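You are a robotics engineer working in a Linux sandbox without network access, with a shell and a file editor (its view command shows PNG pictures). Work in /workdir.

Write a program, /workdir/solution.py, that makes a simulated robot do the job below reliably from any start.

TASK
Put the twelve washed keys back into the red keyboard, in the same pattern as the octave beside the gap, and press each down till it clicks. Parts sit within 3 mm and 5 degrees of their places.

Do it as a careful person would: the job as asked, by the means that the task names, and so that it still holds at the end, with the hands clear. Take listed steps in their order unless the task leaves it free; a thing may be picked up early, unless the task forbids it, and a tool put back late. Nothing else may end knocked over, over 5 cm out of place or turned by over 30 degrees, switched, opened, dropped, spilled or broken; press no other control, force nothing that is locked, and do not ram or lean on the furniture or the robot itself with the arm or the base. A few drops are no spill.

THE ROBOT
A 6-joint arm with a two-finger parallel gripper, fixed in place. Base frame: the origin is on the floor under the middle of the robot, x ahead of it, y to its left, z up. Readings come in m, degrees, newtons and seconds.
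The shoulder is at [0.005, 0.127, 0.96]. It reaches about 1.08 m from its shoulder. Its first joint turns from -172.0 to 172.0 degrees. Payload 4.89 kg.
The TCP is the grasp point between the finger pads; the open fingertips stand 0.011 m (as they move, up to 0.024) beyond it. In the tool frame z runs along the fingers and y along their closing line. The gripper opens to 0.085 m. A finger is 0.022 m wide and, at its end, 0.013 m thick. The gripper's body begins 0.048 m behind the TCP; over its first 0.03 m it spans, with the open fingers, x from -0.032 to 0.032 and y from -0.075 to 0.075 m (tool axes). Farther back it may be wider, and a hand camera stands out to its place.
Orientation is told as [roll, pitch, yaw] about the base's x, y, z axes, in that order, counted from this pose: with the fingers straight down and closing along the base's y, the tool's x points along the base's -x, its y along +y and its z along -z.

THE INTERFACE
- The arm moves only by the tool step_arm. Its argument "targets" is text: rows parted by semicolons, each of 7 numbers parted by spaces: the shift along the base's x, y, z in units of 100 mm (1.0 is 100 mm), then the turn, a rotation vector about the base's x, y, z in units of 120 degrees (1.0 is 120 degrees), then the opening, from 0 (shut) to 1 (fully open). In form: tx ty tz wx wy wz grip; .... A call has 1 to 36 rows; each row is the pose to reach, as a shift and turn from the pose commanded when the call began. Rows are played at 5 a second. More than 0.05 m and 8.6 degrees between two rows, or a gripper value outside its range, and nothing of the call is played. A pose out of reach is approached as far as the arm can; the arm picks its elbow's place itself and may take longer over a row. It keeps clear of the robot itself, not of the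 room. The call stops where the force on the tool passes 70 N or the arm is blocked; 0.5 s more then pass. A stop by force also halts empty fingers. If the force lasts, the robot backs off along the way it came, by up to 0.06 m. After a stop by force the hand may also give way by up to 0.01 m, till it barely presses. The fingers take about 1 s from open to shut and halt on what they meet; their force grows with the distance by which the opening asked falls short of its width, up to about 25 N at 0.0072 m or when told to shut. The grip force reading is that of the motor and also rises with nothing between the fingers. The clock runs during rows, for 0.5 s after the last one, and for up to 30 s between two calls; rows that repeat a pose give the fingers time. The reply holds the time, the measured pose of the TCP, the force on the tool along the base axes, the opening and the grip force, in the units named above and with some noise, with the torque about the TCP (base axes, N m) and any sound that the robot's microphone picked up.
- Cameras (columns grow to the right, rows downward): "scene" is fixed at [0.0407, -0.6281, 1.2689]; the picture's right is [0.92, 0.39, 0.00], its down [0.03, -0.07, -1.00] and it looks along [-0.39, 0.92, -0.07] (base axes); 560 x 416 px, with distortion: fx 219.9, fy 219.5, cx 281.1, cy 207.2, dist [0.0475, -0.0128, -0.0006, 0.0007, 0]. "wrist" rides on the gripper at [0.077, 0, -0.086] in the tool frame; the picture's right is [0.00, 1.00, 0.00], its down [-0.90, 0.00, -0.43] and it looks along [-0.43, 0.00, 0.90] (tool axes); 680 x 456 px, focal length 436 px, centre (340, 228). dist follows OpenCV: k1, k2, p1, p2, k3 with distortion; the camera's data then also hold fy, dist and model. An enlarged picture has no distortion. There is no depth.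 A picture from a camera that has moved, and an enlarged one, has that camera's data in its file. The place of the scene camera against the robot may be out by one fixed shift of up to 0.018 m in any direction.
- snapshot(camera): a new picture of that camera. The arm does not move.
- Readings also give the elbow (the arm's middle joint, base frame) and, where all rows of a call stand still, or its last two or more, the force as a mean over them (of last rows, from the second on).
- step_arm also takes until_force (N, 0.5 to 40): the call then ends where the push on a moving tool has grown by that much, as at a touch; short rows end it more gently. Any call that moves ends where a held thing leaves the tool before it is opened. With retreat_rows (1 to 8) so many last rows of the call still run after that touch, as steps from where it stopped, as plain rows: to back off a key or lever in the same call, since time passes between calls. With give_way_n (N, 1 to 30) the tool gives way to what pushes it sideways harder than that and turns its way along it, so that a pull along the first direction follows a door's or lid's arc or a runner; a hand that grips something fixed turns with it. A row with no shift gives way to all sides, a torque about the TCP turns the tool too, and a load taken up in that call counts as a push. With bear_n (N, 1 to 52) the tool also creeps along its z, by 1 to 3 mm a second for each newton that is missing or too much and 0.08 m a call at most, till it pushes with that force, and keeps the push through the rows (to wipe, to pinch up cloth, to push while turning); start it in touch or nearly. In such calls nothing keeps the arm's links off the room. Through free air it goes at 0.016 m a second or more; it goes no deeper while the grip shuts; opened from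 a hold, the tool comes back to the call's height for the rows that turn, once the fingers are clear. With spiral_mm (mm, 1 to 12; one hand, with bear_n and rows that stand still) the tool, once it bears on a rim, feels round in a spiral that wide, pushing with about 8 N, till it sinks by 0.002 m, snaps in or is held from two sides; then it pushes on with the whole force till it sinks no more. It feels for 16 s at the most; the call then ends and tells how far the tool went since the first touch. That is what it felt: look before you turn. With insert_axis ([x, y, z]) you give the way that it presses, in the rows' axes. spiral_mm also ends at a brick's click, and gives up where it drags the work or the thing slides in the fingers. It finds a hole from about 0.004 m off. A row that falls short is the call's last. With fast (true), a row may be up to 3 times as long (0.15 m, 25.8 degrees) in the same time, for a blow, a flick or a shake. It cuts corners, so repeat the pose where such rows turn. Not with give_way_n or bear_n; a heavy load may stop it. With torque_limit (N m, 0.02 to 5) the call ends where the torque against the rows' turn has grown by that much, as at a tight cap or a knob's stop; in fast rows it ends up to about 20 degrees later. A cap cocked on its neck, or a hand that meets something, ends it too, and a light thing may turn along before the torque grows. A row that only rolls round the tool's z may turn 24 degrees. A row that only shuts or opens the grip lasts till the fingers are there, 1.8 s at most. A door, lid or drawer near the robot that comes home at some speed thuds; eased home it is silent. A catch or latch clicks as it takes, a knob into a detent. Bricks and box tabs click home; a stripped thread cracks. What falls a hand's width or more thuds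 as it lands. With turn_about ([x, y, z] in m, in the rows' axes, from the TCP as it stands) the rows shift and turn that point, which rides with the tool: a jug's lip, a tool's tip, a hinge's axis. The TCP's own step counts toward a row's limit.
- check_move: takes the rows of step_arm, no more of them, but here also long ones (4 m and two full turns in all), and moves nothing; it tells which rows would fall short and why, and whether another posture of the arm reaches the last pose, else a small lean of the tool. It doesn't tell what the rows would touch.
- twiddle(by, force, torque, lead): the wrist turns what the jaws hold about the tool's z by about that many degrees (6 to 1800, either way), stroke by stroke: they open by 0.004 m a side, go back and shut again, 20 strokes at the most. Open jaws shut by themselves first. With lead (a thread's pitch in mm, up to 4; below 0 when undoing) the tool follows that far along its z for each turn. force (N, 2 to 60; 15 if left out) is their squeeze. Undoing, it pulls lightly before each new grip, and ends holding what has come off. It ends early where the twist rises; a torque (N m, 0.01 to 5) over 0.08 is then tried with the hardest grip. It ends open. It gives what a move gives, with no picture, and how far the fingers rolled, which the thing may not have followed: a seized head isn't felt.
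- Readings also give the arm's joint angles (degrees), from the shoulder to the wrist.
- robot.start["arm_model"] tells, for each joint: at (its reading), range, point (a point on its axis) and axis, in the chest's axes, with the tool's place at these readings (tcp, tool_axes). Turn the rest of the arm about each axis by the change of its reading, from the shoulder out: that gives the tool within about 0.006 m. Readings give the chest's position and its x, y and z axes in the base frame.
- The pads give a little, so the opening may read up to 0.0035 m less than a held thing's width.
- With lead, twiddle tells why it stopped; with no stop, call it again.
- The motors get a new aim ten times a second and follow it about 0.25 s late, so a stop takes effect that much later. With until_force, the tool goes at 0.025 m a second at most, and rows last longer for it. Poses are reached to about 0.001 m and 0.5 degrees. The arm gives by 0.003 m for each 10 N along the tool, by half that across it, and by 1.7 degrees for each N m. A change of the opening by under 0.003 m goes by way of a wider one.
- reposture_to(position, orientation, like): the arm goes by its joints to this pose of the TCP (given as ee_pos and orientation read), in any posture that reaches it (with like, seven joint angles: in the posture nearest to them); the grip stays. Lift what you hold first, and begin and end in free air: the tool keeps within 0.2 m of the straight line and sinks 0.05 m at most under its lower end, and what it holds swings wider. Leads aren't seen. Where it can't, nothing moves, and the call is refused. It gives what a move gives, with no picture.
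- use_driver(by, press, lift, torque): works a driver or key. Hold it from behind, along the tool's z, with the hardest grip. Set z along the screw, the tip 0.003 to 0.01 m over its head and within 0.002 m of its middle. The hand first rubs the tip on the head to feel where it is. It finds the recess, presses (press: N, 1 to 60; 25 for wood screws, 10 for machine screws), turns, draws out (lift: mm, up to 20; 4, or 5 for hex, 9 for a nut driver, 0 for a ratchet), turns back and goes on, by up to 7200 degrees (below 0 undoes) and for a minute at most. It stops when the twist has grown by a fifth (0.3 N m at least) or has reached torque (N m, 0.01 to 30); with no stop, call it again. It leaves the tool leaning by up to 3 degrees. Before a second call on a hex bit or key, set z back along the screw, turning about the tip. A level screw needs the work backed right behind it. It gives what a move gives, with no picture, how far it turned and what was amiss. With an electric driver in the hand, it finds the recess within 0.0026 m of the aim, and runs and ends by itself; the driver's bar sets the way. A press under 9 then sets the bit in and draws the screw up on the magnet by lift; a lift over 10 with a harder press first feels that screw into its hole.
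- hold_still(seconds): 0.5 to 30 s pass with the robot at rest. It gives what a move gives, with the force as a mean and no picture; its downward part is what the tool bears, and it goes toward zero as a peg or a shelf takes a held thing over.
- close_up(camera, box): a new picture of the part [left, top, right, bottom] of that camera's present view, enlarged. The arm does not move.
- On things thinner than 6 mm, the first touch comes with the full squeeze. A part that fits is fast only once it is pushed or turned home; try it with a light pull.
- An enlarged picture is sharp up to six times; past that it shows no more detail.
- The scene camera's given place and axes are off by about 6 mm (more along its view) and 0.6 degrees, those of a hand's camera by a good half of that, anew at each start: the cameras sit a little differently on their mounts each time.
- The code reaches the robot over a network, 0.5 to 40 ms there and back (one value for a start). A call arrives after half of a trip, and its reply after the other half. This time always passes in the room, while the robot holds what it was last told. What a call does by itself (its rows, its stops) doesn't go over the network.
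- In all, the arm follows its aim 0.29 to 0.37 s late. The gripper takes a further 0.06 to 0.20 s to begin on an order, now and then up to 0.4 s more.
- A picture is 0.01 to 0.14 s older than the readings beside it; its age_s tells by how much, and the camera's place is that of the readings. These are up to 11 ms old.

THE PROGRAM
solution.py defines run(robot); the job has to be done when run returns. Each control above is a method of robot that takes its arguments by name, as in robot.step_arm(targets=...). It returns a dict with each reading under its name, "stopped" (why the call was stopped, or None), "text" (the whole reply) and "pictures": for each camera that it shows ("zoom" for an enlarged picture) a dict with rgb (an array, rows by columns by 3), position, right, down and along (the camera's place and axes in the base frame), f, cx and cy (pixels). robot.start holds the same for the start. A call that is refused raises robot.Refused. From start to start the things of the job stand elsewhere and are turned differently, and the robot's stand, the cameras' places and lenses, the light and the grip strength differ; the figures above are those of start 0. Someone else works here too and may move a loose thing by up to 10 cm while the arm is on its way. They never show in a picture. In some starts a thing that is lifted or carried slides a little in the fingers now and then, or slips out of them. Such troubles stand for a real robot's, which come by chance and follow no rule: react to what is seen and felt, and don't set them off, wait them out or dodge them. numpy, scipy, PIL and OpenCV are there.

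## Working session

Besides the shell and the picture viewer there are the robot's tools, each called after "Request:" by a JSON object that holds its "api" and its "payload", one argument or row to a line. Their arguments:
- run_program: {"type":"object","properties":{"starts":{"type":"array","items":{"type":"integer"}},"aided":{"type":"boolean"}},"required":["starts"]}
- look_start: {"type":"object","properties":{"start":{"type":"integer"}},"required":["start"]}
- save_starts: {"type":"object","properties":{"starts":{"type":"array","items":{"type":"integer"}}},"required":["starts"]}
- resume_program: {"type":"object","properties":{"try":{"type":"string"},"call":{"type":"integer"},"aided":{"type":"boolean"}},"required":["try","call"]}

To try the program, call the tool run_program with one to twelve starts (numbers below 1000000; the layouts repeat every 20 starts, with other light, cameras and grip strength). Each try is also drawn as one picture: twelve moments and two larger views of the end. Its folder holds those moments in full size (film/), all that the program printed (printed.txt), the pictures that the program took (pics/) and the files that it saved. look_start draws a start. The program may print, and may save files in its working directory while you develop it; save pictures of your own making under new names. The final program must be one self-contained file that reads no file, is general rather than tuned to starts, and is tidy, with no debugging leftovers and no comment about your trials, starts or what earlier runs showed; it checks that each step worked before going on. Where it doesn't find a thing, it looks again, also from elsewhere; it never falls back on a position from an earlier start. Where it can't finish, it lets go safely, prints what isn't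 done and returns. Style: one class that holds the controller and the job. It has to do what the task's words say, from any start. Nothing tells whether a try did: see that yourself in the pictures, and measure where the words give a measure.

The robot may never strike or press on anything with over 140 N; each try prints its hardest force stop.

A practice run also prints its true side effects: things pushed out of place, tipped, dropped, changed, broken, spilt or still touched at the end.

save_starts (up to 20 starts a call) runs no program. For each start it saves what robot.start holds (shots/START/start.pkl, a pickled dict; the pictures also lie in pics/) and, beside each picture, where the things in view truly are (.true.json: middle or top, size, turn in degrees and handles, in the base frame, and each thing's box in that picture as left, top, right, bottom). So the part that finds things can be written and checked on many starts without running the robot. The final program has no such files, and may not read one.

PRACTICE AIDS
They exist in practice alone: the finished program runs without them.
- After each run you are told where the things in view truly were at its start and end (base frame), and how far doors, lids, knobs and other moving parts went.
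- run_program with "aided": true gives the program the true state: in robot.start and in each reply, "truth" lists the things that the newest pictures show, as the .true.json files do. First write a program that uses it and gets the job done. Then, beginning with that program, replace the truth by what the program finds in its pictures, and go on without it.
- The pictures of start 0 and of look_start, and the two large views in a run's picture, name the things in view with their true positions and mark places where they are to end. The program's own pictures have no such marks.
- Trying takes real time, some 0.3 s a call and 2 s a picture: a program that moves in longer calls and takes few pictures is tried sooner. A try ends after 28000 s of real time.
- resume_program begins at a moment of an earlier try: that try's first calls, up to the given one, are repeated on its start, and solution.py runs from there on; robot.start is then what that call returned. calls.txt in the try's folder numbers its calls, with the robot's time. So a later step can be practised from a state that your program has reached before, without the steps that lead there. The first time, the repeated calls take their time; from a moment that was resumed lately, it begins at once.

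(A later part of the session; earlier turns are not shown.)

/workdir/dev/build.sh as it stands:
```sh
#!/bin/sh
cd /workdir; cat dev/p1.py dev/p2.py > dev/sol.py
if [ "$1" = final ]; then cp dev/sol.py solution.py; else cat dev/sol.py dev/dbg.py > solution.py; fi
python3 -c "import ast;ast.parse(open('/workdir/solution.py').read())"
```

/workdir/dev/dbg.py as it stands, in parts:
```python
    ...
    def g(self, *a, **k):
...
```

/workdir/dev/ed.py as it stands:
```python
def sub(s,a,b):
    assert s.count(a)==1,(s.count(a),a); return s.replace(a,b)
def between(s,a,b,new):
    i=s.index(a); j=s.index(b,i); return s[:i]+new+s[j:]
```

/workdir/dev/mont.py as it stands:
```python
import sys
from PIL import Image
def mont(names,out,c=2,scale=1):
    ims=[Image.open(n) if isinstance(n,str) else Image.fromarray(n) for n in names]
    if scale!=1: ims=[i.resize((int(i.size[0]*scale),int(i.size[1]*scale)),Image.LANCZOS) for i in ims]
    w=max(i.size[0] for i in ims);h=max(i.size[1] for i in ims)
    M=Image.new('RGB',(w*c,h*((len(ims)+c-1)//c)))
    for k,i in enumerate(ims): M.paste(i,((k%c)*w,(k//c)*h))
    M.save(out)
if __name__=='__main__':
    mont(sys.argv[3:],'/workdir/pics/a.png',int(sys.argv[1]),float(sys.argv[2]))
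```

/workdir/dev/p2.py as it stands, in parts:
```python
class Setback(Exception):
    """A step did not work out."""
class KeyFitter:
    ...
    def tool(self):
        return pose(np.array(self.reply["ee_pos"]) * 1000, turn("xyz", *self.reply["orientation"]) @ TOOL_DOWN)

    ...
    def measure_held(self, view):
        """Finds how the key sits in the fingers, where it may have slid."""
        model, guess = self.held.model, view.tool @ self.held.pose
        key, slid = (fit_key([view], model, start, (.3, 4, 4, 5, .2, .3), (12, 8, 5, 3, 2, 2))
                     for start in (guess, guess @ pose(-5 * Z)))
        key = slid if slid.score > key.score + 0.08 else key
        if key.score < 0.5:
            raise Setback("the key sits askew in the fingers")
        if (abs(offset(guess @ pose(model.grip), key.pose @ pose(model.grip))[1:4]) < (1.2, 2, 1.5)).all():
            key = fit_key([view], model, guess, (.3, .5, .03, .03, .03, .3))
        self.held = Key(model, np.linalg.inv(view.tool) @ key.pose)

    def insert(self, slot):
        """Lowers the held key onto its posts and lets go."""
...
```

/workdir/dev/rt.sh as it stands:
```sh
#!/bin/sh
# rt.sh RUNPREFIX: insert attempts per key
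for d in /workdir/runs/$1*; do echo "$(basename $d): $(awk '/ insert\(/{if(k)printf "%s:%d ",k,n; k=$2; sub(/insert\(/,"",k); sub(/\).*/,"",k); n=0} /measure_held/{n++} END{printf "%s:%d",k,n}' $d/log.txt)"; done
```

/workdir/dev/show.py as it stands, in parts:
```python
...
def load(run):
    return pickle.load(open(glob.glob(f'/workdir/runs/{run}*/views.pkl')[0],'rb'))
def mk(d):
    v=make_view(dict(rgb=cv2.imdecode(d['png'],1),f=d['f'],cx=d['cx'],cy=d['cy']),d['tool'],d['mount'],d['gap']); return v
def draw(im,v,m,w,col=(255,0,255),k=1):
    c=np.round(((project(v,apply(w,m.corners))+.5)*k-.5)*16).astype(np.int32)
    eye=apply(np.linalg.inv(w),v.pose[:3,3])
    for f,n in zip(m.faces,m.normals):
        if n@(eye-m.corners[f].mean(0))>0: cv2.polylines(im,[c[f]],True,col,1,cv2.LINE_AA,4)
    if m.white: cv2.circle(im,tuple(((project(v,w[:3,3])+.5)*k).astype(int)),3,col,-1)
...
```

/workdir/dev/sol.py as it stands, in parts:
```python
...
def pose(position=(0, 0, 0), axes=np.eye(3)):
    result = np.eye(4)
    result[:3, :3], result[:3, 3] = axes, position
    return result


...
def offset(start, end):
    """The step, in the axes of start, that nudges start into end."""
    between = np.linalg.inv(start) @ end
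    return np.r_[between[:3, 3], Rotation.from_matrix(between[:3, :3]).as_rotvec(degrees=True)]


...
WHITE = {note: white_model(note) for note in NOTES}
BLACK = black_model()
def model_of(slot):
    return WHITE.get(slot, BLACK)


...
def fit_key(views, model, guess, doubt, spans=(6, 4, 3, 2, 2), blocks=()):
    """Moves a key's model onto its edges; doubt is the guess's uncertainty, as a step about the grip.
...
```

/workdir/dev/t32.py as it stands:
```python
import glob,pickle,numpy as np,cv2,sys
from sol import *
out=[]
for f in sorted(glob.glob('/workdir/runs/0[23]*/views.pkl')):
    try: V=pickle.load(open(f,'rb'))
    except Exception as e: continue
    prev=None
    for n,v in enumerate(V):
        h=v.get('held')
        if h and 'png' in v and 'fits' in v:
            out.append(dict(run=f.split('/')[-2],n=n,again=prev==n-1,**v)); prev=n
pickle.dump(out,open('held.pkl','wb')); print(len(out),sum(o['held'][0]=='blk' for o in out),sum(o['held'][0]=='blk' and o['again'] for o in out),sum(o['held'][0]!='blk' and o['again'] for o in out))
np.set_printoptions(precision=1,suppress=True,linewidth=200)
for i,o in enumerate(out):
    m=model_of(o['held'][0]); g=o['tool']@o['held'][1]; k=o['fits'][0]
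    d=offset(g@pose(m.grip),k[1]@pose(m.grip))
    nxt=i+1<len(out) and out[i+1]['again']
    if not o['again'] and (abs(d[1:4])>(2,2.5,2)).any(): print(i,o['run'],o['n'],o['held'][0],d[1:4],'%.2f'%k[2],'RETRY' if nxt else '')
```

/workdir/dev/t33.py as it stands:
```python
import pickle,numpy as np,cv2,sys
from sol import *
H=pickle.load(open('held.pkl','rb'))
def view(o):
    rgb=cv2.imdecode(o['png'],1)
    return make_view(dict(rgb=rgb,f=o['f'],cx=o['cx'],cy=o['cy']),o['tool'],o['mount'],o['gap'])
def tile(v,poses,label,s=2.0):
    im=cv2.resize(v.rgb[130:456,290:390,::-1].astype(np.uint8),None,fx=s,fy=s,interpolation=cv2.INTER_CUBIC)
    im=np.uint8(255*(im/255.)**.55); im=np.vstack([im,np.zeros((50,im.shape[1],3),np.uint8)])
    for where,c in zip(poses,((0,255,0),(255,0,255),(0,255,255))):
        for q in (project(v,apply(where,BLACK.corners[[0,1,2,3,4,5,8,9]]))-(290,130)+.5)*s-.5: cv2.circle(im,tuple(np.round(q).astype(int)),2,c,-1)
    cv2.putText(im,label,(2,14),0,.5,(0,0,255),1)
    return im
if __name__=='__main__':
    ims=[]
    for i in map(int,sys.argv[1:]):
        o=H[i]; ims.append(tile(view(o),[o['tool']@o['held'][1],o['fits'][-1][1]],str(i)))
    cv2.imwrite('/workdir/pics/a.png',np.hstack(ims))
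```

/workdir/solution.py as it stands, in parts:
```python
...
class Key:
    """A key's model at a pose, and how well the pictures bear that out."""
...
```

```bash
cd /workdir/dev; sed -i "s#/workdir/runs/0\[23\]\*#/workdir/runs/0[234]*#" t32.py; python3 t32.py | head -1; cat > t38.py <<'E'
from t33 import *
np.set_printoptions(precision=1,suppress=True,linewidth=200)
ims=[]
for i,o in enumerate(H):
    if o['held'][0]=='blk' and o['tool'][2,2]>-.99 and o['run'] in('039_start24','036_start24','028_start4') and not o['again']:
        v=view(o); g=o['tool']@o['held'][1]
        ks=[fit_key([v],BLACK,g@pose(s),(.3,4,4,5,.2,.3),(12,8,5,3,2,2)) for s in (0*Z,-5*Z)]+[fit_key([v],BLACK,g,(.3, .5, .03, .03, .03, .3))]
        print(i,o['run'],'%.0f'%np.degrees(np.arccos(-o['tool'][2,2])),*['%s %.2f'%(offset(g@pose(BLACK.grip),k.pose@pose(BLACK.grip))[:4],k.score) for k in ks])
        ims.append(tile(v,[g,ks[0].pose],str(i)))
cv2.imwrite('/workdir/pics/a.png',np.hstack(ims[-7:]))
E
python3 t38.py
```

```text
491 224 42 20
89 028_start4 15 [-0.4 -0.2  0.3 -0.3] 0.95 [-0.4 -0.2 -0.2 -0.8] 0.95 [-0.4 -0.1  0.  -0. ] 0.95
93 028_start4 15 [-0.5 -0.   0.6  0.1] 0.94 [-0.5 -0.1 -0.  -0.5] 0.94 [-0.5 -0.   0.  -0. ] 0.94
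94 028_start4 30 [-0.5  0.2  0.2 -1.6] 0.88 [-0.5  0.1 -0.4 -1.6] 0.88 [-0.6 -0.  -0.   0. ] 0.89
393 036_start24 15 [ 0.3 -0.1  1.1 -0.1] 0.99 [ 0.3 -0.1  1.   0. ] 0.99 [ 0.3 -0.   0.  -0. ] 0.84
394 036_start24 16 [ 0.4 -0.2  0.6 -0.6] 0.96 [ 0.4 -0.2  0.6 -0.5] 0.96 [ 0.4 -0.   0.   0. ] 0.96
395 036_start24 30 [ 0.5 -0.2 -0.2 -2. ] 0.92 [ 0.5 -0.2 -0.8 -2.3] 0.90 [ 0.5 -0.3  0.  -0. ] 0.88
487 039_start24 15 [ 0.4 -0.2  0.8 -0.3] 0.98 [ 0.4 -0.2  0.7 -0.2] 0.98 [ 0.4 -0.1  0.  -0. ] 0.79
488 039_start24 15 [ 0.5 -0.1  0.5 -0.4] 0.96 [ 0.5 -0.1  0.4 -0.2] 0.96 [ 0.5 -0.   0.   0. ] 0.98
489 039_start24 30 [-0.6  0.1  0.1 -2.6] 0.49 [-0.9  0.2  0.  -3.5] 0.59 [-0.5 -0.1  0.  -0. ] 0.51
```

View /workdir/pics/a.png

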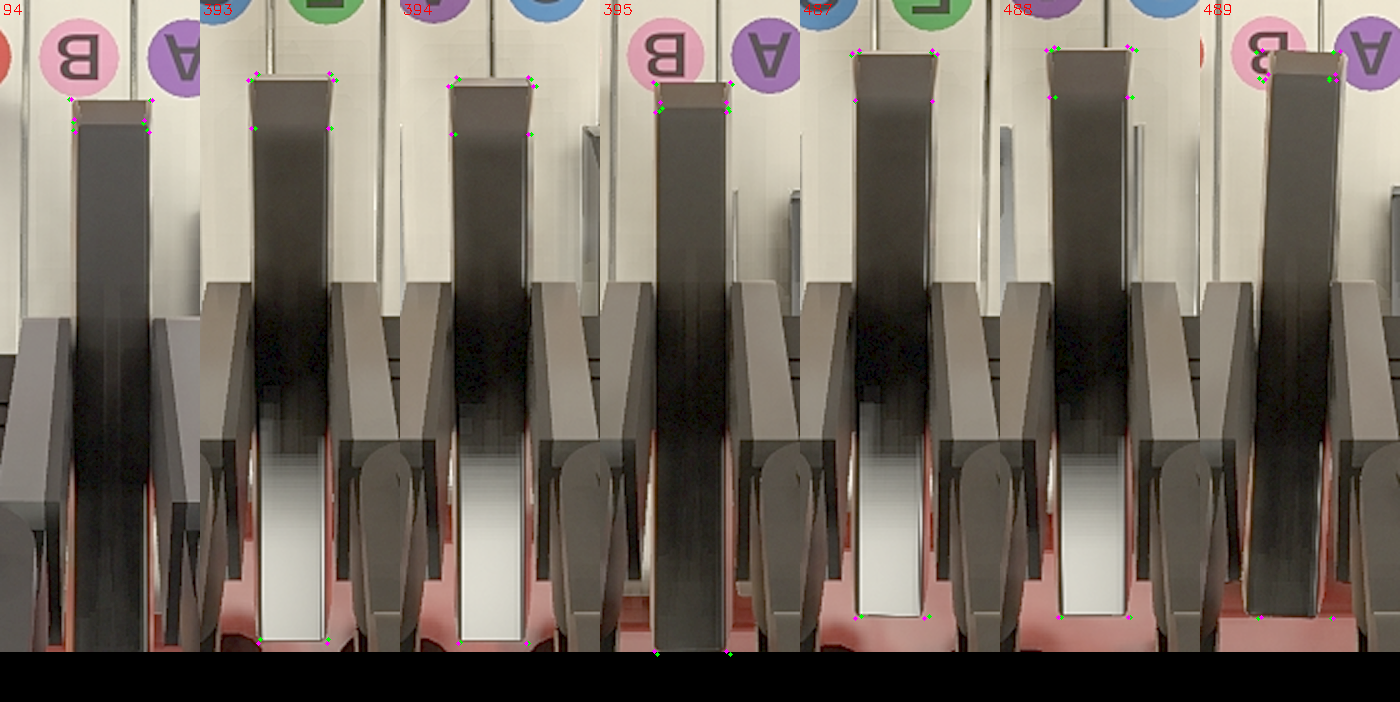

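```bash
cd /workdir/dev; cat > t39.py <<'E'
from t33 import *
import warnings; warnings.simplefilter('ignore')
np.set_printoptions(precision=2,suppress=True,linewidth=200)
A={True:[],False:[]}
for i,o in enumerate(H):
    if o['again']: continue
    m=model_of(o['held'][0]); v=view(o); g=o['tool']@o['held'][1]
    k0=fit_key([v],m,g,(.3,4,4,5,.2,.3),(12,8,5,3,2,2)); k=fit_key([v],m,g,(.3,4,4,5,.2,1.5),(12,8,5,3,2,2))
    d,d0=[offset(g@pose(m.grip),q.pose@pose(m.grip)) for q in (k,k0)]
    A[m.white].append(d)
    nxt=i+1<len(H) and H[i+1]['again']
    if abs(d[5])>.8 or (abs(d-d0)[1:4]>.8).any(): print(i,o['run'],o['held'][0],'R'*nxt,'gap %.1f'%o['gap'],d,'%.2f'%k.score,d0,'%.2f'%k0.score)
for w,a in A.items(): print(w,np.mean(a,0),np.std(a,0))
E
python3 t39.py
```

```text
60 028_start15 C  gap 13.3 [-0.01  0.46 -1.    0.08  0.01  0.48] 0.80 [-0.03  0.3   0.26  0.18  0.    0.25] 0.81
231 031_start18 blk R gap 12.9 [-0.13 -2.26  0.84 -2.59 -0.01 -0.42] 0.77 [ 0.15 -0.08 -2.6   0.63  0.03 -0.1 ] 0.72
317 035_start7 C  gap 13.2 [ 0.14 -0.08 -1.09  0.09  0.02  0.36] 0.74 [ 0.05 -0.2  -0.21  0.16  0.01  0.25] 0.66
328 036_start20 F R gap 12.5 [ 0.15  0.16 -1.21 -0.55  0.01  0.43] 0.67 [ 0.05 -0.05  0.53 -0.17  0.    0.09] 0.74
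344 036_start21 F  gap 12.4 [ 0.14  0.1  -1.32  0.13  0.01  0.43] 0.63 [ 0.04 -0.25  1.16  0.63  0.01  0.09] 0.69
388 036_start24 G  gap 12.3 [ 0.28 -0.45 -1.92 -2.28  0.02  0.25] 0.63 [ 0.37 -0.25 -1.06 -0.98  0.03  0.1 ] 0.60
489 039_start24 blk R gap 12.8 [ 0.15 -0.09  0.26 -1.03  0.01 -2.61] 0.94 [-0.65  0.1   0.06 -2.63 -0.05 -0.46] 0.49
True [ 0.04 -0.08  0.21  0.1   0.    0.05] [0.18 0.26 1.23 0.72 0.01 0.17]
False [ 0.02  0.07 -0.3   0.18 -0.    0.01] [0.18 0.32 0.5  0.48 0.02 0.25]
```

```bash
cd /workdir/dev; cat > e15.py <<'E'
from ed import sub
s=open('p2.py').read()
s=sub(s,"(.3, 4, 4, 5, .2, .3), (12, 8, 5, 3, 2, 2))\n                     for start","(.3, 4, 4, 5, .2, 1.5), (12, 8, 5, 3, 2, 2))\n                     for start")
s=sub(s,'''        if (abs(offset(guess @ pose(model.grip), key.pose @ pose(model.grip))[1:4]) < (1.2, 2, 1.5)).all():
''','''        if (abs(offset(guess @ pose(model.grip), key.pose @ pose(model.grip))) < (1, 1.2, 2, 1.5, 1, 1)).all():
''')
open('p2.py','w').write(s)
E
python3 e15.py; ./build.sh
```

```text
(no output)
```

Request:
{"api": "run_program", "payload": {
  "starts": [116,117,118,119,120,121,122,123,124,125]
}}

```text
start 116: the program ran to its end; ended at 530 s after 382 calls; force stops 0; side effects: none; picture: runs/040_start116/film.png
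truly, at the start (base frame, m): practice keyboard middle [0.123, 0.84, 0.75], turned -37.0 degrees; red dot key middle [0.326, 0.578, 0.734], turned -45.0 degrees; orange dot key middle [0.482, 0.422, 0.734], turned -45.0 degrees; yellow dot key middle [0.388, 0.515, 0.734], turned -45.0 degrees; green dot key middle [0.45, 0.453, 0.734], turned -45.0 degrees; blue dot key middle [0.295, 0.609, 0.734], turned -45.0 degrees; purple dot key middle [0.419, 0.484, 0.734], turned -45.0 degrees; pink dot key middle [0.357, 0.547, 0.734], turned -45.0 degrees; black key middle [0.394, 0.677, 0.739], turned -45.0 degrees; black key middle [0.433, 0.638, 0.739], turned -45.0 degrees; black key middle [0.472, 0.599, 0.739], turned -45.0 degrees; black key middle [0.511, 0.56, 0.739], turned -45.0 degrees; black key middle [0.549, 0.521, 0.739], turned -45.0 degrees
truly, at the end (base frame, m): practice keyboard middle [0.123, 0.84, 0.75], turned -37.0 degrees; red dot key middle [0.123, 0.806, 0.746], turned -37.0 degrees; orange dot key middle [0.141, 0.791, 0.746], turned -37.0 degrees; yellow dot key middle [0.16, 0.777, 0.746], turned -37.0 degrees; green dot key middle [0.179, 0.763, 0.746], turned -37.0 degrees; blue dot key middle [0.198, 0.749, 0.746], turned -37.0 degrees; purple dot key middle [0.216, 0.734, 0.746], turned -37.0 degrees; pink dot key middle [0.235, 0.72, 0.746], turned -37.0 degrees; black key middle [0.145, 0.82, 0.752], turned -37.0 degrees; black key middle [0.167, 0.803, 0.752], turned -37.0 degrees; black key middle [0.2, 0.778, 0.751], turned -38.0 degrees; black key middle [0.221, 0.762, 0.752], turned -37.0 degrees; black key middle [0.244, 0.745, 0.751], turned -37.0 degrees; keyboard leaflet middle [0.322, 1.001, 0.853], turned -44.0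 degrees
All twelve keys are home.

start 117: the program ran to its end; ended at 570 s after 381 calls; force stops 0; side effects: none; picture: runs/040_start117/film.png
truly, at the start (base frame, m): practice keyboard middle [-0.007, 0.847, 0.75], turned -51.0 degrees; red dot key middle [0.183, 0.581, 0.734], turned -45.0 degrees; orange dot key middle [0.338, 0.425, 0.734], turned -45.0 degrees; yellow dot key middle [0.245, 0.519, 0.734], turned -45.0 degrees; green dot key middle [0.307, 0.456, 0.734], turned -45.0 degrees; blue dot key middle [0.152, 0.613, 0.734], turned -45.0 degrees; purple dot key middle [0.276, 0.487, 0.734], turned -45.0 degrees; pink dot key middle [0.214, 0.55, 0.734], turned -45.0 degrees; black key middle [0.252, 0.68, 0.739], turned -45.0 degrees; black key middle [0.291, 0.641, 0.739], turned -45.0 degrees; black key middle [0.329, 0.601, 0.739], turned -45.0 degrees; black key middle [0.368, 0.562, 0.739], turned -45.0 degrees; black key middle [0.406, 0.523, 0.739], turned -45.0 degrees
truly, at the end (base frame, m): practice keyboard middle [-0.007, 0.847, 0.75], turned -51.0 degrees; red dot key middle [-0.015, 0.813, 0.746], turned -51.0 degrees; orange dot key middle [-0.001, 0.795, 0.746], turned -51.0 degrees; yellow dot key middle [0.014, 0.777, 0.746], turned -51.0 degrees; green dot key middle [0.029, 0.759, 0.746], turned -51.0 degrees; blue dot key middle [0.044, 0.74, 0.746], turned -51.0 degrees; purple dot key middle [0.059, 0.722, 0.746], turned -51.0 degrees; pink dot key middle [0.074, 0.704, 0.746], turned -51.0 degrees; black key middle [0.01, 0.822, 0.751], turned -51.0 degrees; black key middle [0.027, 0.8, 0.752], turned -51.0 degrees; black key middle [0.053, 0.768, 0.752], turned -51.0 degrees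; black key middle [0.07, 0.747, 0.752], turned -51.0 degrees; black key middle [0.087, 0.726, 0.752], turned -51.0 degrees; keyboard leaflet middle [0.189, 0.981, 0.853], turned -45.0 degrees
All twelve keys are home.

start 118: the program ran to its end; ended at 590 s after 401 calls; force stops 0; side effects: none; picture: runs/040_start118/film.png
truly, at the start (base frame, m): practice keyboard middle [0.615, 0.665, 0.75], turned -85.0 degrees; red dot key middle [0.589, 0.328, 0.734], turned -90.0 degrees; orange dot key middle [0.589, 0.108, 0.734], turned -90.0 degrees; yellow dot key middle [0.589, 0.24, 0.734], turned -90.0 degrees; green dot key middle [0.589, 0.152, 0.734], turned -90.0 degrees; blue dot key middle [0.589, 0.372, 0.734], turned -90.0 degrees; purple dot key middle [0.589, 0.196, 0.734], turned -90.0 degrees; pink dot key middle [0.589, 0.284, 0.734], turned -90.0 degrees; black key middle [0.707, 0.35, 0.739], turned -90.0 degrees; black key middle [0.707, 0.295, 0.739], turned -90.0 degrees; black key middle [0.707, 0.24, 0.739], turned -90.0 degrees; black key middle [0.707, 0.185, 0.739], turned -90.0 degrees; black key middle [0.707, 0.13, 0.739], turned -90.0 degrees
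truly, at the end (base frame, m): practice keyboard middle [0.615, 0.665, 0.75], turned -85.0 degrees; red dot key middle [0.589, 0.642, 0.746], turned -85.0 degrees; orange dot key middle [0.591, 0.619, 0.746], turned -85.0 degrees; yellow dot key middle [0.593, 0.595, 0.746], turned -85.0 degrees; green dot key middle [0.595, 0.572, 0.746], turned -85.0 degrees; blue dot key middle [0.597, 0.548, 0.746], turned -85.0 degrees; purple dot key middle [0.598, 0.525, 0.746], turned -86.0 degrees; pink dot key middle [0.6, 0.502, 0.746], turned -85.0 degrees; black key middle [0.614, 0.635, 0.751], turned -85.0 degrees; black key middle [0.617, 0.607, 0.751], turned -85.0 degrees; black key middle [0.62, 0.566, 0.752], turned -85.0 degrees; black key middle [0.622, 0.539, 0.751], turned -85.0 degrees; black key middle [0.624, 0.512, 0.751], turned -85.0 degrees; keyboard leaflet middle [0.877, 0.61, 0.853], turned -90.0 degrees
All twelve keys are home.

start 119: the program ran to its end; ended at 498 s after 341 calls; force stops 0; side effects: none; picture: runs/040_start119/film.png
truly, at the start (base frame, m): practice keyboard middle [0.007, 0.847, 0.75], turned -43.0 degrees; red dot key middle [0.22, 0.613, 0.734], turned -45.0 degrees; orange dot key middle [0.375, 0.457, 0.734], turned -45.0 degrees; yellow dot key middle [0.282, 0.551, 0.734], turned -45.0 degrees; green dot key middle [0.344, 0.489, 0.734], turned -45.0 degrees; blue dot key middle [0.189, 0.644, 0.734], turned -45.0 degrees; purple dot key middle [0.313, 0.52, 0.734], turned -45.0 degrees; pink dot key middle [0.251, 0.582, 0.734], turned -45.0 degrees; black key middle [0.288, 0.712, 0.739], turned -45.0 degrees; black key middle [0.327, 0.673, 0.739], turned -45.0 degrees; black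 key middle [0.366, 0.634, 0.739], turned -45.0 degrees; black key middle [0.404, 0.595, 0.739], turned -45.0 degrees; black key middle [0.443, 0.556, 0.739], turned -45.0 degrees
truly, at the end (base frame, m): practice keyboard middle [0.007, 0.847, 0.75], turned -43.0 degrees; red dot key middle [0.004, 0.813, 0.746], turned -43.0 degrees; orange dot key middle [0.021, 0.796, 0.746], turned -43.0 degrees; yellow dot key middle [0.038, 0.78, 0.746], turned -43.0 degrees; green dot key middle [0.055, 0.764, 0.746], turned -43.0 degrees; blue dot key middle [0.072, 0.748, 0.746], turned -43.0 degrees; purple dot key middle [0.089, 0.732, 0.746], turned -43.0 degrees; pink dot key middle [0.106, 0.715, 0.746], turned -43.0 degrees; black key middle [0.027, 0.824, 0.751], turned -43.0 degrees; black key middle [0.048, 0.805, 0.751], turned -44.0 degrees; black key middle [0.078, 0.776, 0.751], turned -44.0 degrees; black key middle [0.097, 0.758, 0.752], turned -43.0 degrees; black key middle [0.117, 0.739, 0.751], turned -44.0 degrees; keyboard leaflet middle [0.185, 1.043, 0.853], turned -41.0 degrees
All twelve keys are home.

start 120: the program ran to its end; ended at 520 s after 377 calls; force stops 0; side effects: none; picture: runs/040_start120/film.png
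truly, at the start (base frame, m): practice keyboard middle [0.155, 0.88, 0.75], turned -54.0 degrees; red dot key middle [0.361, 0.613, 0.734], turned -45.0 degrees; orange dot key middle [0.517, 0.457, 0.734], turned -45.0 degrees; yellow dot key middle [0.424, 0.551, 0.734], turned -45.0 degrees; green dot key middle [0.486, 0.489, 0.734], turned -45.0 degrees; blue dot key middle [0.33, 0.644, 0.734], turned -45.0 degrees; purple dot key middle [0.455, 0.52, 0.734], turned -45.0 degrees; pink dot key middle [0.392, 0.582, 0.734], turned -45.0 degrees; black key middle [0.429, 0.712, 0.739], turned -45.0 degrees; black key middle [0.468, 0.673, 0.739], turned -45.0 degrees; black key middle [0.507, 0.634, 0.739], turned -45.0 degrees; black key middle [0.546, 0.595, 0.739], turned -45.0 degrees; black key middle [0.585, 0.556, 0.739], turned -45.0 degrees; drying tray middle [0.456, 0.583, 0.726], turned -45.0 degrees
truly, at the end (base frame, m): practice keyboard middle [0.155, 0.88, 0.75], turned -54.0 degrees; red dot key middle [0.146, 0.846, 0.746], turned -54.0 degrees; orange dot key middle [0.16, 0.828, 0.746], turned -54.0 degrees; yellow dot key middle [0.173, 0.809, 0.746], turned -54.0 degrees; green dot key middle [0.187, 0.79, 0.746], turned -54.0 degrees; blue dot key middle [0.201, 0.771, 0.746], turned -54.0 degrees; purple dot key middle [0.215, 0.752, 0.746], turned -54.0 degrees; pink dot key middle [0.229, 0.733, 0.746], turned -54.0 degrees; black key middle [0.171, 0.854, 0.752], turned -54.0 degrees; black key middle [0.188, 0.831, 0.751], turned -54.0 degrees; black key middle [0.212, 0.798, 0.752], turned -54.0 degrees; black key middle [0.228, 0.776, 0.751], turned -54.0 degrees; black key middle [0.244, 0.754, 0.752], turned -54.0 degrees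; keyboard leaflet middle [0.343, 1.047, 0.853], turned -45.0 degrees
Setback: the fingers did not close on the key.
All twelve keys are home.

start 121: the program ran to its end; ended at 510 s after 357 calls; force stops 0; side effects: none; picture: runs/040_start121/film.png
truly, at the start (base frame, m): practice keyboard middle [0.064, 0.804, 0.75], turned -40.0 degrees; red dot key middle [0.291, 0.542, 0.734], turned -45.0 degrees; orange dot key middle [0.446, 0.387, 0.734], turned -45.0 degrees; yellow dot key middle [0.353, 0.48, 0.734], turned -45.0 degrees; green dot key middle [0.415, 0.418, 0.734], turned -45.0 degrees; blue dot key middle [0.26, 0.573, 0.734], turned -45.0 degrees; purple dot key middle [0.384, 0.449, 0.734], turned -45.0 degrees; pink dot key middle [0.322, 0.511, 0.734], turned -45.0 degrees; black key middle [0.359, 0.641, 0.739], turned -45.0 degrees; black key middle [0.397, 0.602, 0.739], turned -45.0 degrees; black key middle [0.436, 0.564, 0.739], turned -45.0 degrees; black key middle [0.475, 0.525, 0.739], turned -45.0 degrees; black key middle [0.514, 0.486, 0.739], turned -45.0 degrees; drying tray middle [0.385, 0.513, 0.726], turned -45.0 degrees
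truly, at the end (base frame, m): practice keyboard middle [0.064, 0.804, 0.75], turned -40.0 degrees; red dot key middle [0.063, 0.769, 0.746], turned -40.0 degrees; orange dot key middle [0.081, 0.754, 0.746], turned -40.0 degrees; yellow dot key middle [0.099, 0.739, 0.746], turned -40.0 degrees; green dot key middle [0.117, 0.724, 0.746], turned -40.0 degrees; blue dot key middle [0.135, 0.709, 0.746], turned -40.0 degrees; purple dot key middle [0.153, 0.694, 0.746], turned -40.0 degrees; pink dot key middle [0.171, 0.679, 0.746], turned -40.0 degrees; black key middle [0.085, 0.782, 0.752], turned -40.0 degrees; black key middle [0.107, 0.764, 0.751], turned -40.0 degrees; black key middle [0.139, 0.738, 0.752], turned -40.0 degrees; black key middle [0.16, 0.721, 0.751], turned -40.0 degrees; black key middle [0.181, 0.703, 0.752], turned -40.0 degrees; keyboard leaflet middle [0.277, 0.964, 0.853], turned -47.0 degrees
All twelve keys are home.

start 122: the program ran to its end; ended at 536 s after 379 calls; force stops 0; side effects: none; picture: runs/040_start122/film.png
truly, at the start (base frame, m): practice keyboard middle [-0.006, 0.85, 0.75], turned -49.0 degrees; red dot key middle [0.185, 0.578, 0.734], turned -45.0 degrees; orange dot key middle [0.34, 0.422, 0.734], turned -45.0 degrees; yellow dot key middle [0.247, 0.515, 0.734], turned -45.0 degrees; green dot key middle [0.309, 0.453, 0.734], turned -45.0 degrees; blue dot key middle [0.153, 0.609, 0.734], turned -45.0 degrees; purple dot key middle [0.278, 0.484, 0.734], turned -45.0 degrees; pink dot key middle [0.216, 0.547, 0.734], turned -45.0 degrees; black key middle [0.252, 0.677, 0.739], turned -45.0 degrees; black key middle [0.291, 0.638, 0.739], turned -45.0 degrees;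 black key middle [0.33, 0.599, 0.739], turned -45.0 degrees; black key middle [0.369, 0.56, 0.739], turned -45.0 degrees; black key middle [0.408, 0.521, 0.739], turned -45.0 degrees; drying tray middle [0.279, 0.548, 0.726], turned -45.0 degrees; valve guard middle [0.428, 0.194, 0.747], turned 45.0 degrees
truly, at the end (base frame, m): practice keyboard middle [-0.006, 0.85, 0.75], turned -49.0 degrees; red dot key middle [-0.013, 0.816, 0.746], turned -49.0 degrees; orange dot key middle [0.003, 0.799, 0.746], turned -48.0 degrees; yellow dot key middle [0.019, 0.781, 0.746], turned -49.0 degrees; green dot key middle [0.034, 0.763, 0.746], turned -49.0 degrees; blue dot key middle [0.05, 0.746, 0.746], turned -48.0 degrees; purple dot key middle [0.065, 0.728, 0.746], turned -49.0 degrees; pink dot key middle [0.081, 0.71, 0.746], turned -49.0 degrees; black key middle [0.012, 0.826, 0.752], turned -49.0 degrees; black key middle [0.031, 0.805, 0.751], turned -49.0 degrees; black key middle [0.058, 0.774, 0.752], turned -49.0 degrees; black key middle [0.076, 0.754, 0.752], turned -49.0 degrees; black key middle [0.094, 0.733, 0.751], turned -49.0 degrees; keyboard leaflet middle [0.2, 0.982, 0.853], turned -45.0 degrees
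Setback: the fingers did not close on the key.
All twelve keys are home.

start 123: the program ran to its end; ended at 503 s after 344 calls; force stops 0; side effects: none; picture: runs/040_start123/film.png
truly, at the start (base frame, m): practice keyboard middle [0.053, 0.761, 0.75], turned -44.0 degrees; red dot key middle [0.255, 0.507, 0.734], turned -45.0 degrees; orange dot key middle [0.411, 0.351, 0.734], turned -45.0 degrees; yellow dot key middle [0.317, 0.445, 0.734], turned -45.0 degrees; green dot key middle [0.38, 0.383, 0.734], turned -45.0 degrees; blue dot key middle [0.224, 0.538, 0.734], turned -45.0 degrees; purple dot key middle [0.349, 0.414, 0.734], turned -45.0 degrees; pink dot key middle [0.286, 0.476, 0.734], turned -45.0 degrees; black key middle [0.323, 0.606, 0.739], turned -45.0 degrees; black key middle [0.362, 0.567, 0.739], turned -45.0 degrees; black key middle [0.401, 0.528, 0.739], turned -45.0 degrees; black key middle [0.44, 0.489, 0.739], turned -45.0 degrees; black key middle [0.479, 0.45, 0.739], turned -45.0 degrees; keyboard leaflet middle [0.224, 0.933, 0.853], turned -42.0 degrees; drying tray middle [0.35, 0.477, 0.726], turned -45.0 degrees
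truly, at the end (base frame, m): practice keyboard middle [0.053, 0.761, 0.75], turned -44.0 degrees; red dot key middle [0.05, 0.726, 0.746], turned -44.0 degrees; orange dot key middle [0.067, 0.71, 0.746], turned -44.0 degrees; yellow dot key middle [0.084, 0.694, 0.746], turned -44.0 degrees; green dot key middle [0.101, 0.678, 0.746], turned -44.0 degrees; blue dot key middle [0.118, 0.661, 0.746], turned -44.0 degrees; purple dot key middle [0.135, 0.645, 0.746], turned -44.0 degrees; pink dot key middle [0.152, 0.629, 0.746], turned -44.0 degrees; black key middle [0.074, 0.738, 0.752], turned -44.0 degrees; black key middle [0.094, 0.718, 0.752], turned -44.0 degrees; black key middle [0.124, 0.69, 0.751], turned -44.0 degrees; black key middle [0.143, 0.672, 0.752], turned -44.0 degrees; black key middle [0.163, 0.653, 0.752], turned -44.0 degrees; keyboard leaflet middle [0.224, 0.933, 0.853], turned -42.0 degrees
All twelve keys are home.

start 124: the program ran to its end; ended at 965 s after 878 calls; force stops 0; side effects: none; picture: runs/040_start124/film.png
truly, at the start (base frame, m): practice keyboard middle [-0.025, 0.928, 0.75], turned 131.0 degrees; red dot key middle [0.185, 0.648, 0.734], turned -45.0 degrees; orange dot key middle [0.34, 0.493, 0.734], turned -45.0 degrees; yellow dot key middle [0.247, 0.586, 0.734], turned -45.0 degrees; green dot key middle [0.309, 0.524, 0.734], turned -45.0 degrees; blue dot key middle [0.153, 0.68, 0.734], turned -45.0 degrees; purple dot key middle [0.278, 0.555, 0.734], turned -45.0 degrees; pink dot key middle [0.216, 0.617, 0.734], turned -45.0 degrees; black key middle [0.252, 0.747, 0.739], turned -45.0 degrees; black key middle [0.291, 0.709, 0.739], turned -45.0 degrees; black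 key middle [0.33, 0.67, 0.739], turned -45.0 degrees; black key middle [0.369, 0.631, 0.739], turned -45.0 degrees; black key middle [0.408, 0.592, 0.739], turned -45.0 degrees; drying tray middle [0.279, 0.619, 0.726], turned -45.0 degrees
truly, at the end (base frame, m): practice keyboard middle [-0.026, 0.922, 0.75], turned 136.0 degrees; red dot key middle [-0.022, 0.956, 0.746], turned 136.0 degrees; orange dot key middle [-0.039, 0.973, 0.746], turned 136.0 degrees; yellow dot key middle [-0.055, 0.989, 0.746], turned 136.0 degrees; green dot key middle [-0.072, 1.006, 0.746], turned 136.0 degrees; blue dot key middle [-0.089, 1.022, 0.746], turned 136.0 degrees; purple dot key middle [-0.106, 1.038, 0.746], turned 136.0 degrees; black key middle [-0.046, 0.945, 0.751], turned 135.0 degrees; keyboard leaflet middle [0.183, 1.061, 0.853], turned -45.0 degrees
Setback: the key sits askew in the fingers.
All twelve keys are home.

start 125: the program ran to its end; ended at 486 s after 349 calls; force stops 0; side effects: none; picture: runs/040_start125/film.png
truly, at the start (base frame, m): practice keyboard middle [0.065, 0.843, 0.75], turned -43.0 degrees; red dot key middle [0.255, 0.578, 0.734], turned -45.0 degrees; orange dot key middle [0.411, 0.422, 0.734], turned -45.0 degrees; yellow dot key middle [0.317, 0.515, 0.734], turned -45.0 degrees; green dot key middle [0.38, 0.453, 0.734], turned -45.0 degrees; blue dot key middle [0.224, 0.609, 0.734], turned -45.0 degrees; purple dot key middle [0.349, 0.484, 0.734], turned -45.0 degrees; pink dot key middle [0.286, 0.547, 0.734], turned -45.0 degrees; black key middle [0.323, 0.677, 0.739], turned -45.0 degrees; black key middle [0.362, 0.638, 0.739], turned -45.0 degrees; black key middle [0.401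, 0.599, 0.739], turned -45.0 degrees; black key middle [0.44, 0.56, 0.739], turned -45.0 degrees; black key middle [0.479, 0.521, 0.739], turned -45.0 degrees
truly, at the end (base frame, m): practice keyboard middle [0.065, 0.843, 0.75], turned -43.0 degrees; red dot key middle [0.062, 0.808, 0.746], turned -43.0 degrees; orange dot key middle [0.079, 0.792, 0.746], turned -43.0 degrees; yellow dot key middle [0.097, 0.776, 0.746], turned -43.0 degrees; green dot key middle [0.114, 0.76, 0.746], turned -43.0 degrees; blue dot key middle [0.131, 0.744, 0.746], turned -43.0 degrees; purple dot key middle [0.148, 0.728, 0.746], turned -43.0 degrees; pink dot key middle [0.165, 0.712, 0.746], turned -43.0 degrees; black key middle [0.086, 0.82, 0.752], turned -43.0 degrees; black key middle [0.106, 0.801, 0.752], turned -43.0 degrees; black key middle [0.137, 0.773, 0.752], turned -43.0 degrees; black key middle [0.156, 0.754, 0.752], turned -43.0 degrees; black key middle [0.176, 0.736, 0.752], turned -43.0 degrees; keyboard leaflet middle [0.235, 1.012, 0.853], turned -47.0 degrees
Setback: the key is no longer where it was.
All twelve keys are home.
```

```bash
cd /workdir/dev; ./rt.sh 040 | sed 's/[A-G#]*:1\b//g; s/  */ /g' | tr '\n' ';'; echo; cd ../runs; for r in 120 122 125; do grep -A22 "next_step.*RAISED" 040_start$r/log.txt | grep "pick(\|set_fingers(0)" | head -3 | cut -c1-110 | sed 's/  */ /g'; k=$(grep -m1 "pick(.*RAISED" 040_start$r/log.txt | sed 's/.*pick(\([A-Za-z]*\).*/\1/'); grep "pick($k" 040_start$r/log.txt | cut -c1-70 | tail -1; done; r=040_start124; n=$(grep -n "askew" $r/log.txt | tail -1 | cut -d: -f1); sed -n "$((n-10)),$((n+4))p" $r/log.txt | cut -c1-150 | sed 's/  */ /g'; grep -n "review" -A1 $r/log.txt | cut -c1-100; tail -1 $r/log.txt; cat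 ../dev/show.py | head -20
```

```text
040_start116: ;040_start117: ;040_start118: B:2 C#:2 G#:2 ;040_start119: ;040_start120: ;040_start121: E:2 ;040_start122: D#:2 F#:2 ;040_start123: ;040_start124: G#:2 ;040_start125: ;
 t210 pick(A[419.4 484.3 744.2][ 0.2 -0.6 -45.1]q1.04, [ 1.5 45. 13.7][180. 0. -90.]) -> RAISED Setback(
 t220 set_fingers(0) gap 0.1
 t241 pick(B[357.2 546.7 743.7][ 0.2 0. -45.1]q1.07, [ 5.1 45. 13.7][180. 0. -90.]) held-off [ 0. -0.
  t278 pick(A[451.5 444.8 743.7][  0.2  -0.4 -41.6]q1.04, [ 1.5 45.  1
 t191 pick(G[117.7 573.5 744.3][ -0.1 0.4 -45. ]q1.05, [-1.5 45. 13.7][180. 0. -90.]) -> RAISED Setback(
 t198 set_fingers(0) gap 0.1
 t218 pick(A[242.4 449. 743.3][ 0.2 -0.7 -45. ]q1.01, [ 1.5 45. 13.7][180. 0. -90.]) held-off [ 0. 0.
  t287 pick(G[147.9 533.8 743.6][  0.3  -0.3 -51.4]q1.04, [-1.5 45.  1
 t175 pick(G[189.6 573.6 743.7][ 0.7 0.9 -44.8]q1.08, [-1.5 45. 13.7][180. 0. -90.]) -> RAISED Setback(
 t194 pick(A[314.4 449.9 743.8][ 0.4 -1.1 -44.8]q1.00, [ 1.5 45. 13.7][180. 0. -90.]) held-off [0. 0.4 
 t209 set_fingers(0) gap 12.0
  t258 pick(G[228.5 610.3 744.3][  0.7  -0.4 -43.3]q1.09, [-1.5 45.  1
 t168 seek([299.9 598.8 745.2], 420)
 t168 examine([299.9 598.8 745.2], 420) -> [view27, view28, view29, view30] missing | E1.09 A1.00 F1.07 C1.09 D1.03 B1.02 G1.09 #0.81 #0.82 #0.89 #
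 t177 next_step([C, D, E, F, G, A, B]) -> RAISED Setback('the key sits askew in the fingers')
 t177 pick(C[169.7 592.4 743.8][ 0.2 0.7 -44. ]q1.09, [-4.5 45. 13.7][180. 0. -90.]) held-off [ 0. -0.4 -0.8 0. 0. 0. ]
 fit view31 C[169.7 592. 744.1][ 0.2 0.7 -44. ]q1.00
 t192 take(C[169.7 592. 744.1][ 0.2 0.7 -44. ]q1.00, [-4.5 45. 13.7][180. 0. -90.], 13.25)
 t192 align([197.7 627.5 773.4][-180. 0.2 -134. ], 0.60, 1.00) miss [-0.6 0.4 0. -0. 0.1 -0. ]
 t197 lower_to(758.05, 5, 3) tip-kb -21.6 F[-0.6, -0.2, -0.2]
 t199 set_fingers(0) gap 13.2
 t200 insert(C) -> RAISED Setback('the key sits askew in the fingers')
 t210 measure_held(view32) -> RAISED Setback('the key sits askew in the fingers') held-off [ 0. -0.4 -0.8 0. 0. 0. ]
 fit view32 C[ 53.1 922.5 812.6][ 4.4 -0.6 136.1]q0.43
 fit view32 C[ 53. 922.5 812.4][ 4.4 -0.6 136. ]q0.48
 t210 recover()
 t210 free_hand() -> [252.2 666. 745.2]
283: t853 review()
284- t870 put_back([ 19.  995.6 756.8][  0.    0.  131.5])
cpu 66 views 85
"""show.py RUN COLS SCALE n n n ... : views with their fits drawn"""
import sys,pickle,glob; sys.path.insert(0,'/workdir/dev')
from sol import *
from mont import mont
def load(run):
    return pickle.load(open(glob.glob(f'/workdir/runs/{run}*/views.pkl')[0],'rb'))
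def mk(d):
    v=make_view(dict(rgb=cv2.imdecode(d['png'],1),f=d['f'],cx=d['cx'],cy=d['cy']),d['tool'],d['mount'],d['gap']); return v
def draw(im,v,m,w,col=(255,0,255),k=1):
    c=np.round(((project(v,apply(w,m.corners))+.5)*k-.5)*16).astype(np.int32)
    eye=apply(np.linalg.inv(w),v.pose[:3,3])
    for f,n in zip(m.faces,m.normals):
        if n@(eye-m.corners[f].mean(0))>0: cv2.polylines(im,[c[f]],True,col,1,cv2.LINE_AA,4)
    if m.white: cv2.circle(im,tuple(((project(v,w[:3,3])+.5)*k).astype(int)),3,col,-1)
if __name__=='__main__':
    V=load(sys.argv[1]); k=float(sys.argv[3]); ims=[]
    for n in sys.argv[4:]:
        d=V[int(n)]; v=mk(d); im=cv2.resize(v.rgb.astype(np.uint8),None,fx=k,fy=k,interpolation=cv2.INTER_AREA if k<1 else cv2.INTER_CUBIC)
        for name,w,q in d.get('fits',[]):
            if q>.45:
```

```bash
cd /workdir/dev; python3 - <<'E'
import pickle,cv2,numpy as np
from show import *
V=load('040_start124')
idx=[n for n,v in enumerate(V) if len(v['home'])==12][:4]; print(idx)
v=mk(V[32]); im=v.rgb.astype(np.uint8).copy(); draw(im,v,WHITE['C'],V[32]['fits'][-1][1]); draw(im,v,WHITE['C'],v.tool@V[32]['held'][1],(0,160,0))
cv2.imwrite('/workdir/pics/a.png',np.hstack([im,mk(V[idx[0]]).rgb.astype(np.uint8)])[...,::-1])
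E
```

```text
[67, 68, 69, 70]
```

View /workdir/pics/a.png

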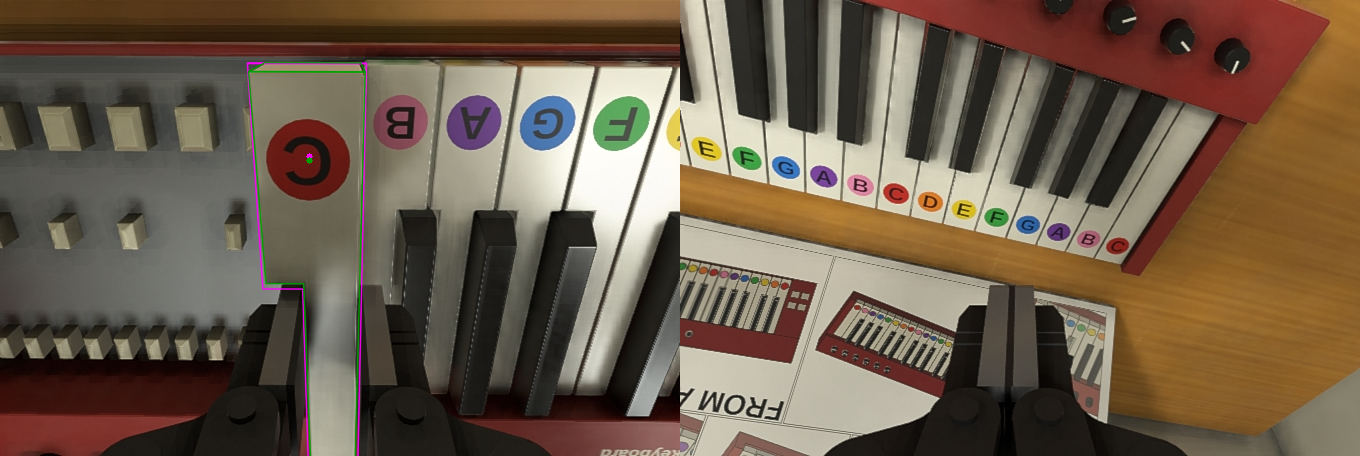

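```bash
cd /workdir/dev; python3 t32.py | head -1; cat > t40.py <<'E'
from t33 import *
import warnings; warnings.simplefilter('ignore')
np.set_printoptions(precision=1,suppress=True,linewidth=200)
for i,o in enumerate(H):
    m=model_of(o['held'][0]); v=view(o); g=o['tool']@o['held'][1]
    k,s=(fit_key([v],m,q,(.3,4,4,5,.2,1.5),(12,8,5,3,2,2)) for q in (g,g@pose(-5*Z)))
    k=s if s.score>k.score+.08 else k
    d=offset(g@pose(m.grip),k.pose@pose(m.grip))
    if (abs(d)<(1,1.2,2,1.5,1,1)).all() and k.score>.55: continue
    t=fit_key([v],m,g,(.3,.5,.03,.03,.03,.3))
    if o['again'] and m is BLACK: continue
    nxt=i+1<len(H) and H[i+1]['again']
    print(i,o['run'][:3]+o['run'][9:],o['held'][0],'a'*o['again']+'R'*nxt,d[[1,2,3,5]],'%.2f t%.2f'%(k.score,t.score),end=' | ')
E
python3 t40.py
```

```text
619 279 47 22
19 02112 C  [-0.2 -2.3 -0.5  0.1] 0.74 t0.74 | 22 02112 F  [ 0.3 -2.1 -0.1  0.1] 0.82 t0.66 | 32 02113 E  [-0.1 -2.5  0.4  0.2] 0.90 t0.69 | 34 02113 A  [-0.1 -4.   0.5  0.2] 0.90 t0.54 | 38 02113 G  [-0.2 -4.9  0.5  0.3] 0.83 t0.52 | 39 02113 blk R [-0.4 -5.6  0.2 -0. ] 0.99 t0.40 | 72 0284 C  [-0.4  0.2  1.8 -0.1] 0.70 t0.37 | 73 0284 D R [-0.7  2.8  1.   0.3] 0.64 t0.49 | 78 0284 F  [-1.1 -2.6 -4.7 -0.1] 0.66 t0.52 | 81 0284 D R [-0.3  2.9  1.2  0.1] 0.72 t0.49 | 85 0284 D  [-0.4  2.4  1.3  0.2] 0.67 t0.54 | 94 0284 blk R [ 0.2  0.3 -2.   0.4] 0.88 t0.89 | 144 03026 B  [-0.1  2.   0.6  0.1] 0.70 t0.57 | 155 03033 F a [-0.6  4.3  5.7 -0. ] 0.72 t0.53 | 164 03033 blk  [ 0.4 -0.7  1.5  0. ] 0.94 t0.73 | 168 03038 E  [ 0.1 -3.1 -0.3 -0.2] 0.74 t0.67 | 179 03110 D  [ 0.1 -3.8  0.7  0.1] 0.81 t0.46 | 184 03110 B  [-0.3 -2.8  1.3  0.1] 0.72 t0.37 | 217 03118 F R [ 0.1 -2.1  0.8 -0.3] 0.95 t0.62 | 218 03118 F a [ 0.2 -1.2  1.7 -0.1] 0.83 t0.55 | 231 03118 blk R [-2.3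  0.8 -2.6 -0.4] 0.77 t0.51 | 256 0351 D  [-0.3 -2.1 -0.4 -0.2] 0.77 t0.62 | 258 0351 blk  [ 0.3 -5.3  0.  -0.2] 0.92 t0.64 | 261 0351 blk  [ 0.4 -4.4  0.4  0.1] 0.83 t0.52 | 283 0353 blk  [ 0.1 -0.6  1.6  0. ] 0.96 t0.80 | 327 03620 E  [ 0.1 -2.2  2.   0.1] 0.86 t0.52 | 358 03622 F a [ 0.3 -1.5  1.9  0.1] 0.75 t0.61 | 361 03622 G a [0.5 1.8 7.7 0.2] 0.86 t0.48 | 382 03624 C  [-0.3  2.9  1.4 -0.1] 0.69 t0.61 | 383 03624 D  [-0.2  2.5  1.1 -0.1] 0.62 t0.55 | 384 03624 E  [-0.5 -1.6 -3.1  0.3] 0.66 t0.69 | 386 03624 A  [ 0.2  2.   1.8 -0.1] 0.85 t0.83 | 388 03624 G  [-0.4 -1.9 -2.3  0.2] 0.63 t0.69 | 395 03624 blk R [-0.1 -0.2 -2.1 -0.1] 0.92 t0.88 | 441 039110 C  [-0.2 -2.   0.   0.3] 0.80 t0.73 | 453 039111 C  [ 0.2 -3.   0.6  0.3] 0.81 t0.52 | 469 03922 F  [ 0.4 -2.   0.1  0.1] 0.74 t0.69 | 479 03924 D  [-0.7  2.7  1.2 -0. ] 0.65 t0.55 | 480 03924 E  [-0.6 -2.8 -3.7  0.1] 0.72 t0.69 | 482 03924 G  [-0.6 -2.3 -3.4  0.1] 0.76 t0.79 | 489 03924 blk R [-0.1  0.3 -1.  -2.6] 0.94 t0.51 | 515 040118 C  [-0.  -2.5  0.8 -0. ] 0.85 t0.55 | 517 040118 E  [-1.3  0.4  0.2 -0. ] 0.87 t0.84 | 522 040118 B a [ 0.4  3.1 10.3 -0.1] 0.82 t0.29 | 525 040118 blk  [ 0.  -3.   1.6  0. ] 0.94 t0.50 | 527 040118 blk R [-0.1 -2.5  1.5  0.1] 0.92 t0.50 | 545 040120 F  [ 0.4 -2.1 -0.4  0. ] 0.75 t0.73 | 555 040121 D  [-0.2 -2.3  0.5 -0. ] 0.89 t0.66 | 561 040121 B  [ 0.  -3.2  0.2  0.1] 0.59 t0.55 | 593 040124 C  [-1.   6.4  4.6  0.2] 0.43 t0.51 | 594 040124 D  [-0.3  2.5  0.9  0.3] 0.67 t0.51 | 595 040124 E  [0.3 2.3 1.6 0.1] 0.75 t0.62 | 596 040124 F  [-0.4 -3.1 -4.1  0.1] 0.73 t0.67 | 606 040124 blk  [ 0.4  0.8 -4.   1.2] 0.79 t0.74 | 
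```

```bash
cd /workdir/dev; cat > e16.py <<'E'
from ed import between
s=open('p2.py').read()
s=between(s,"    def measure_held(self, view):","    def insert(self, slot):",'''    def measure_held(self, view):
        """Finds how the key sits in the fingers; it counts as having slid only where the picture clearly says so."""
        model, guess = self.held.model, view.tool @ self.held.pose
        steady = fit_key([view], model, guess, (.3, .5, .03, .03, .03, .3))
        key, sunk = (fit_key([view], model, start, (.3, 4, 4, 5, .2, 1.5), (12, 8, 5, 3, 2, 2))
                     for start in (guess, guess @ pose(-5 * Z)))
        key = sunk if sunk.score > key.score + 0.08 else key
        if max(key.score, steady.score) < 0.47:
            raise Setback("the key sits askew in the fingers")
        slide = abs(offset(guess @ pose(model.grip), key.pose @ pose(model.grip)))
        if key.score < steady.score + 0.08 or (slide < (1, 1.2, 2, 1.5, 1, 1)).all():
            key = steady
        self.held = Key(model, np.linalg.inv(view.tool) @ key.pose)

''')
open('p2.py','w').write(s)
E
python3 e16.py; ./build.sh final; awk 'length>120' ../solution.py | wc -l; cp ../solution.py final_b.py; md5sum ../solution.py
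```

```text
0
653e60023d374048921b9714af7a7a5a  ../solution.py
```

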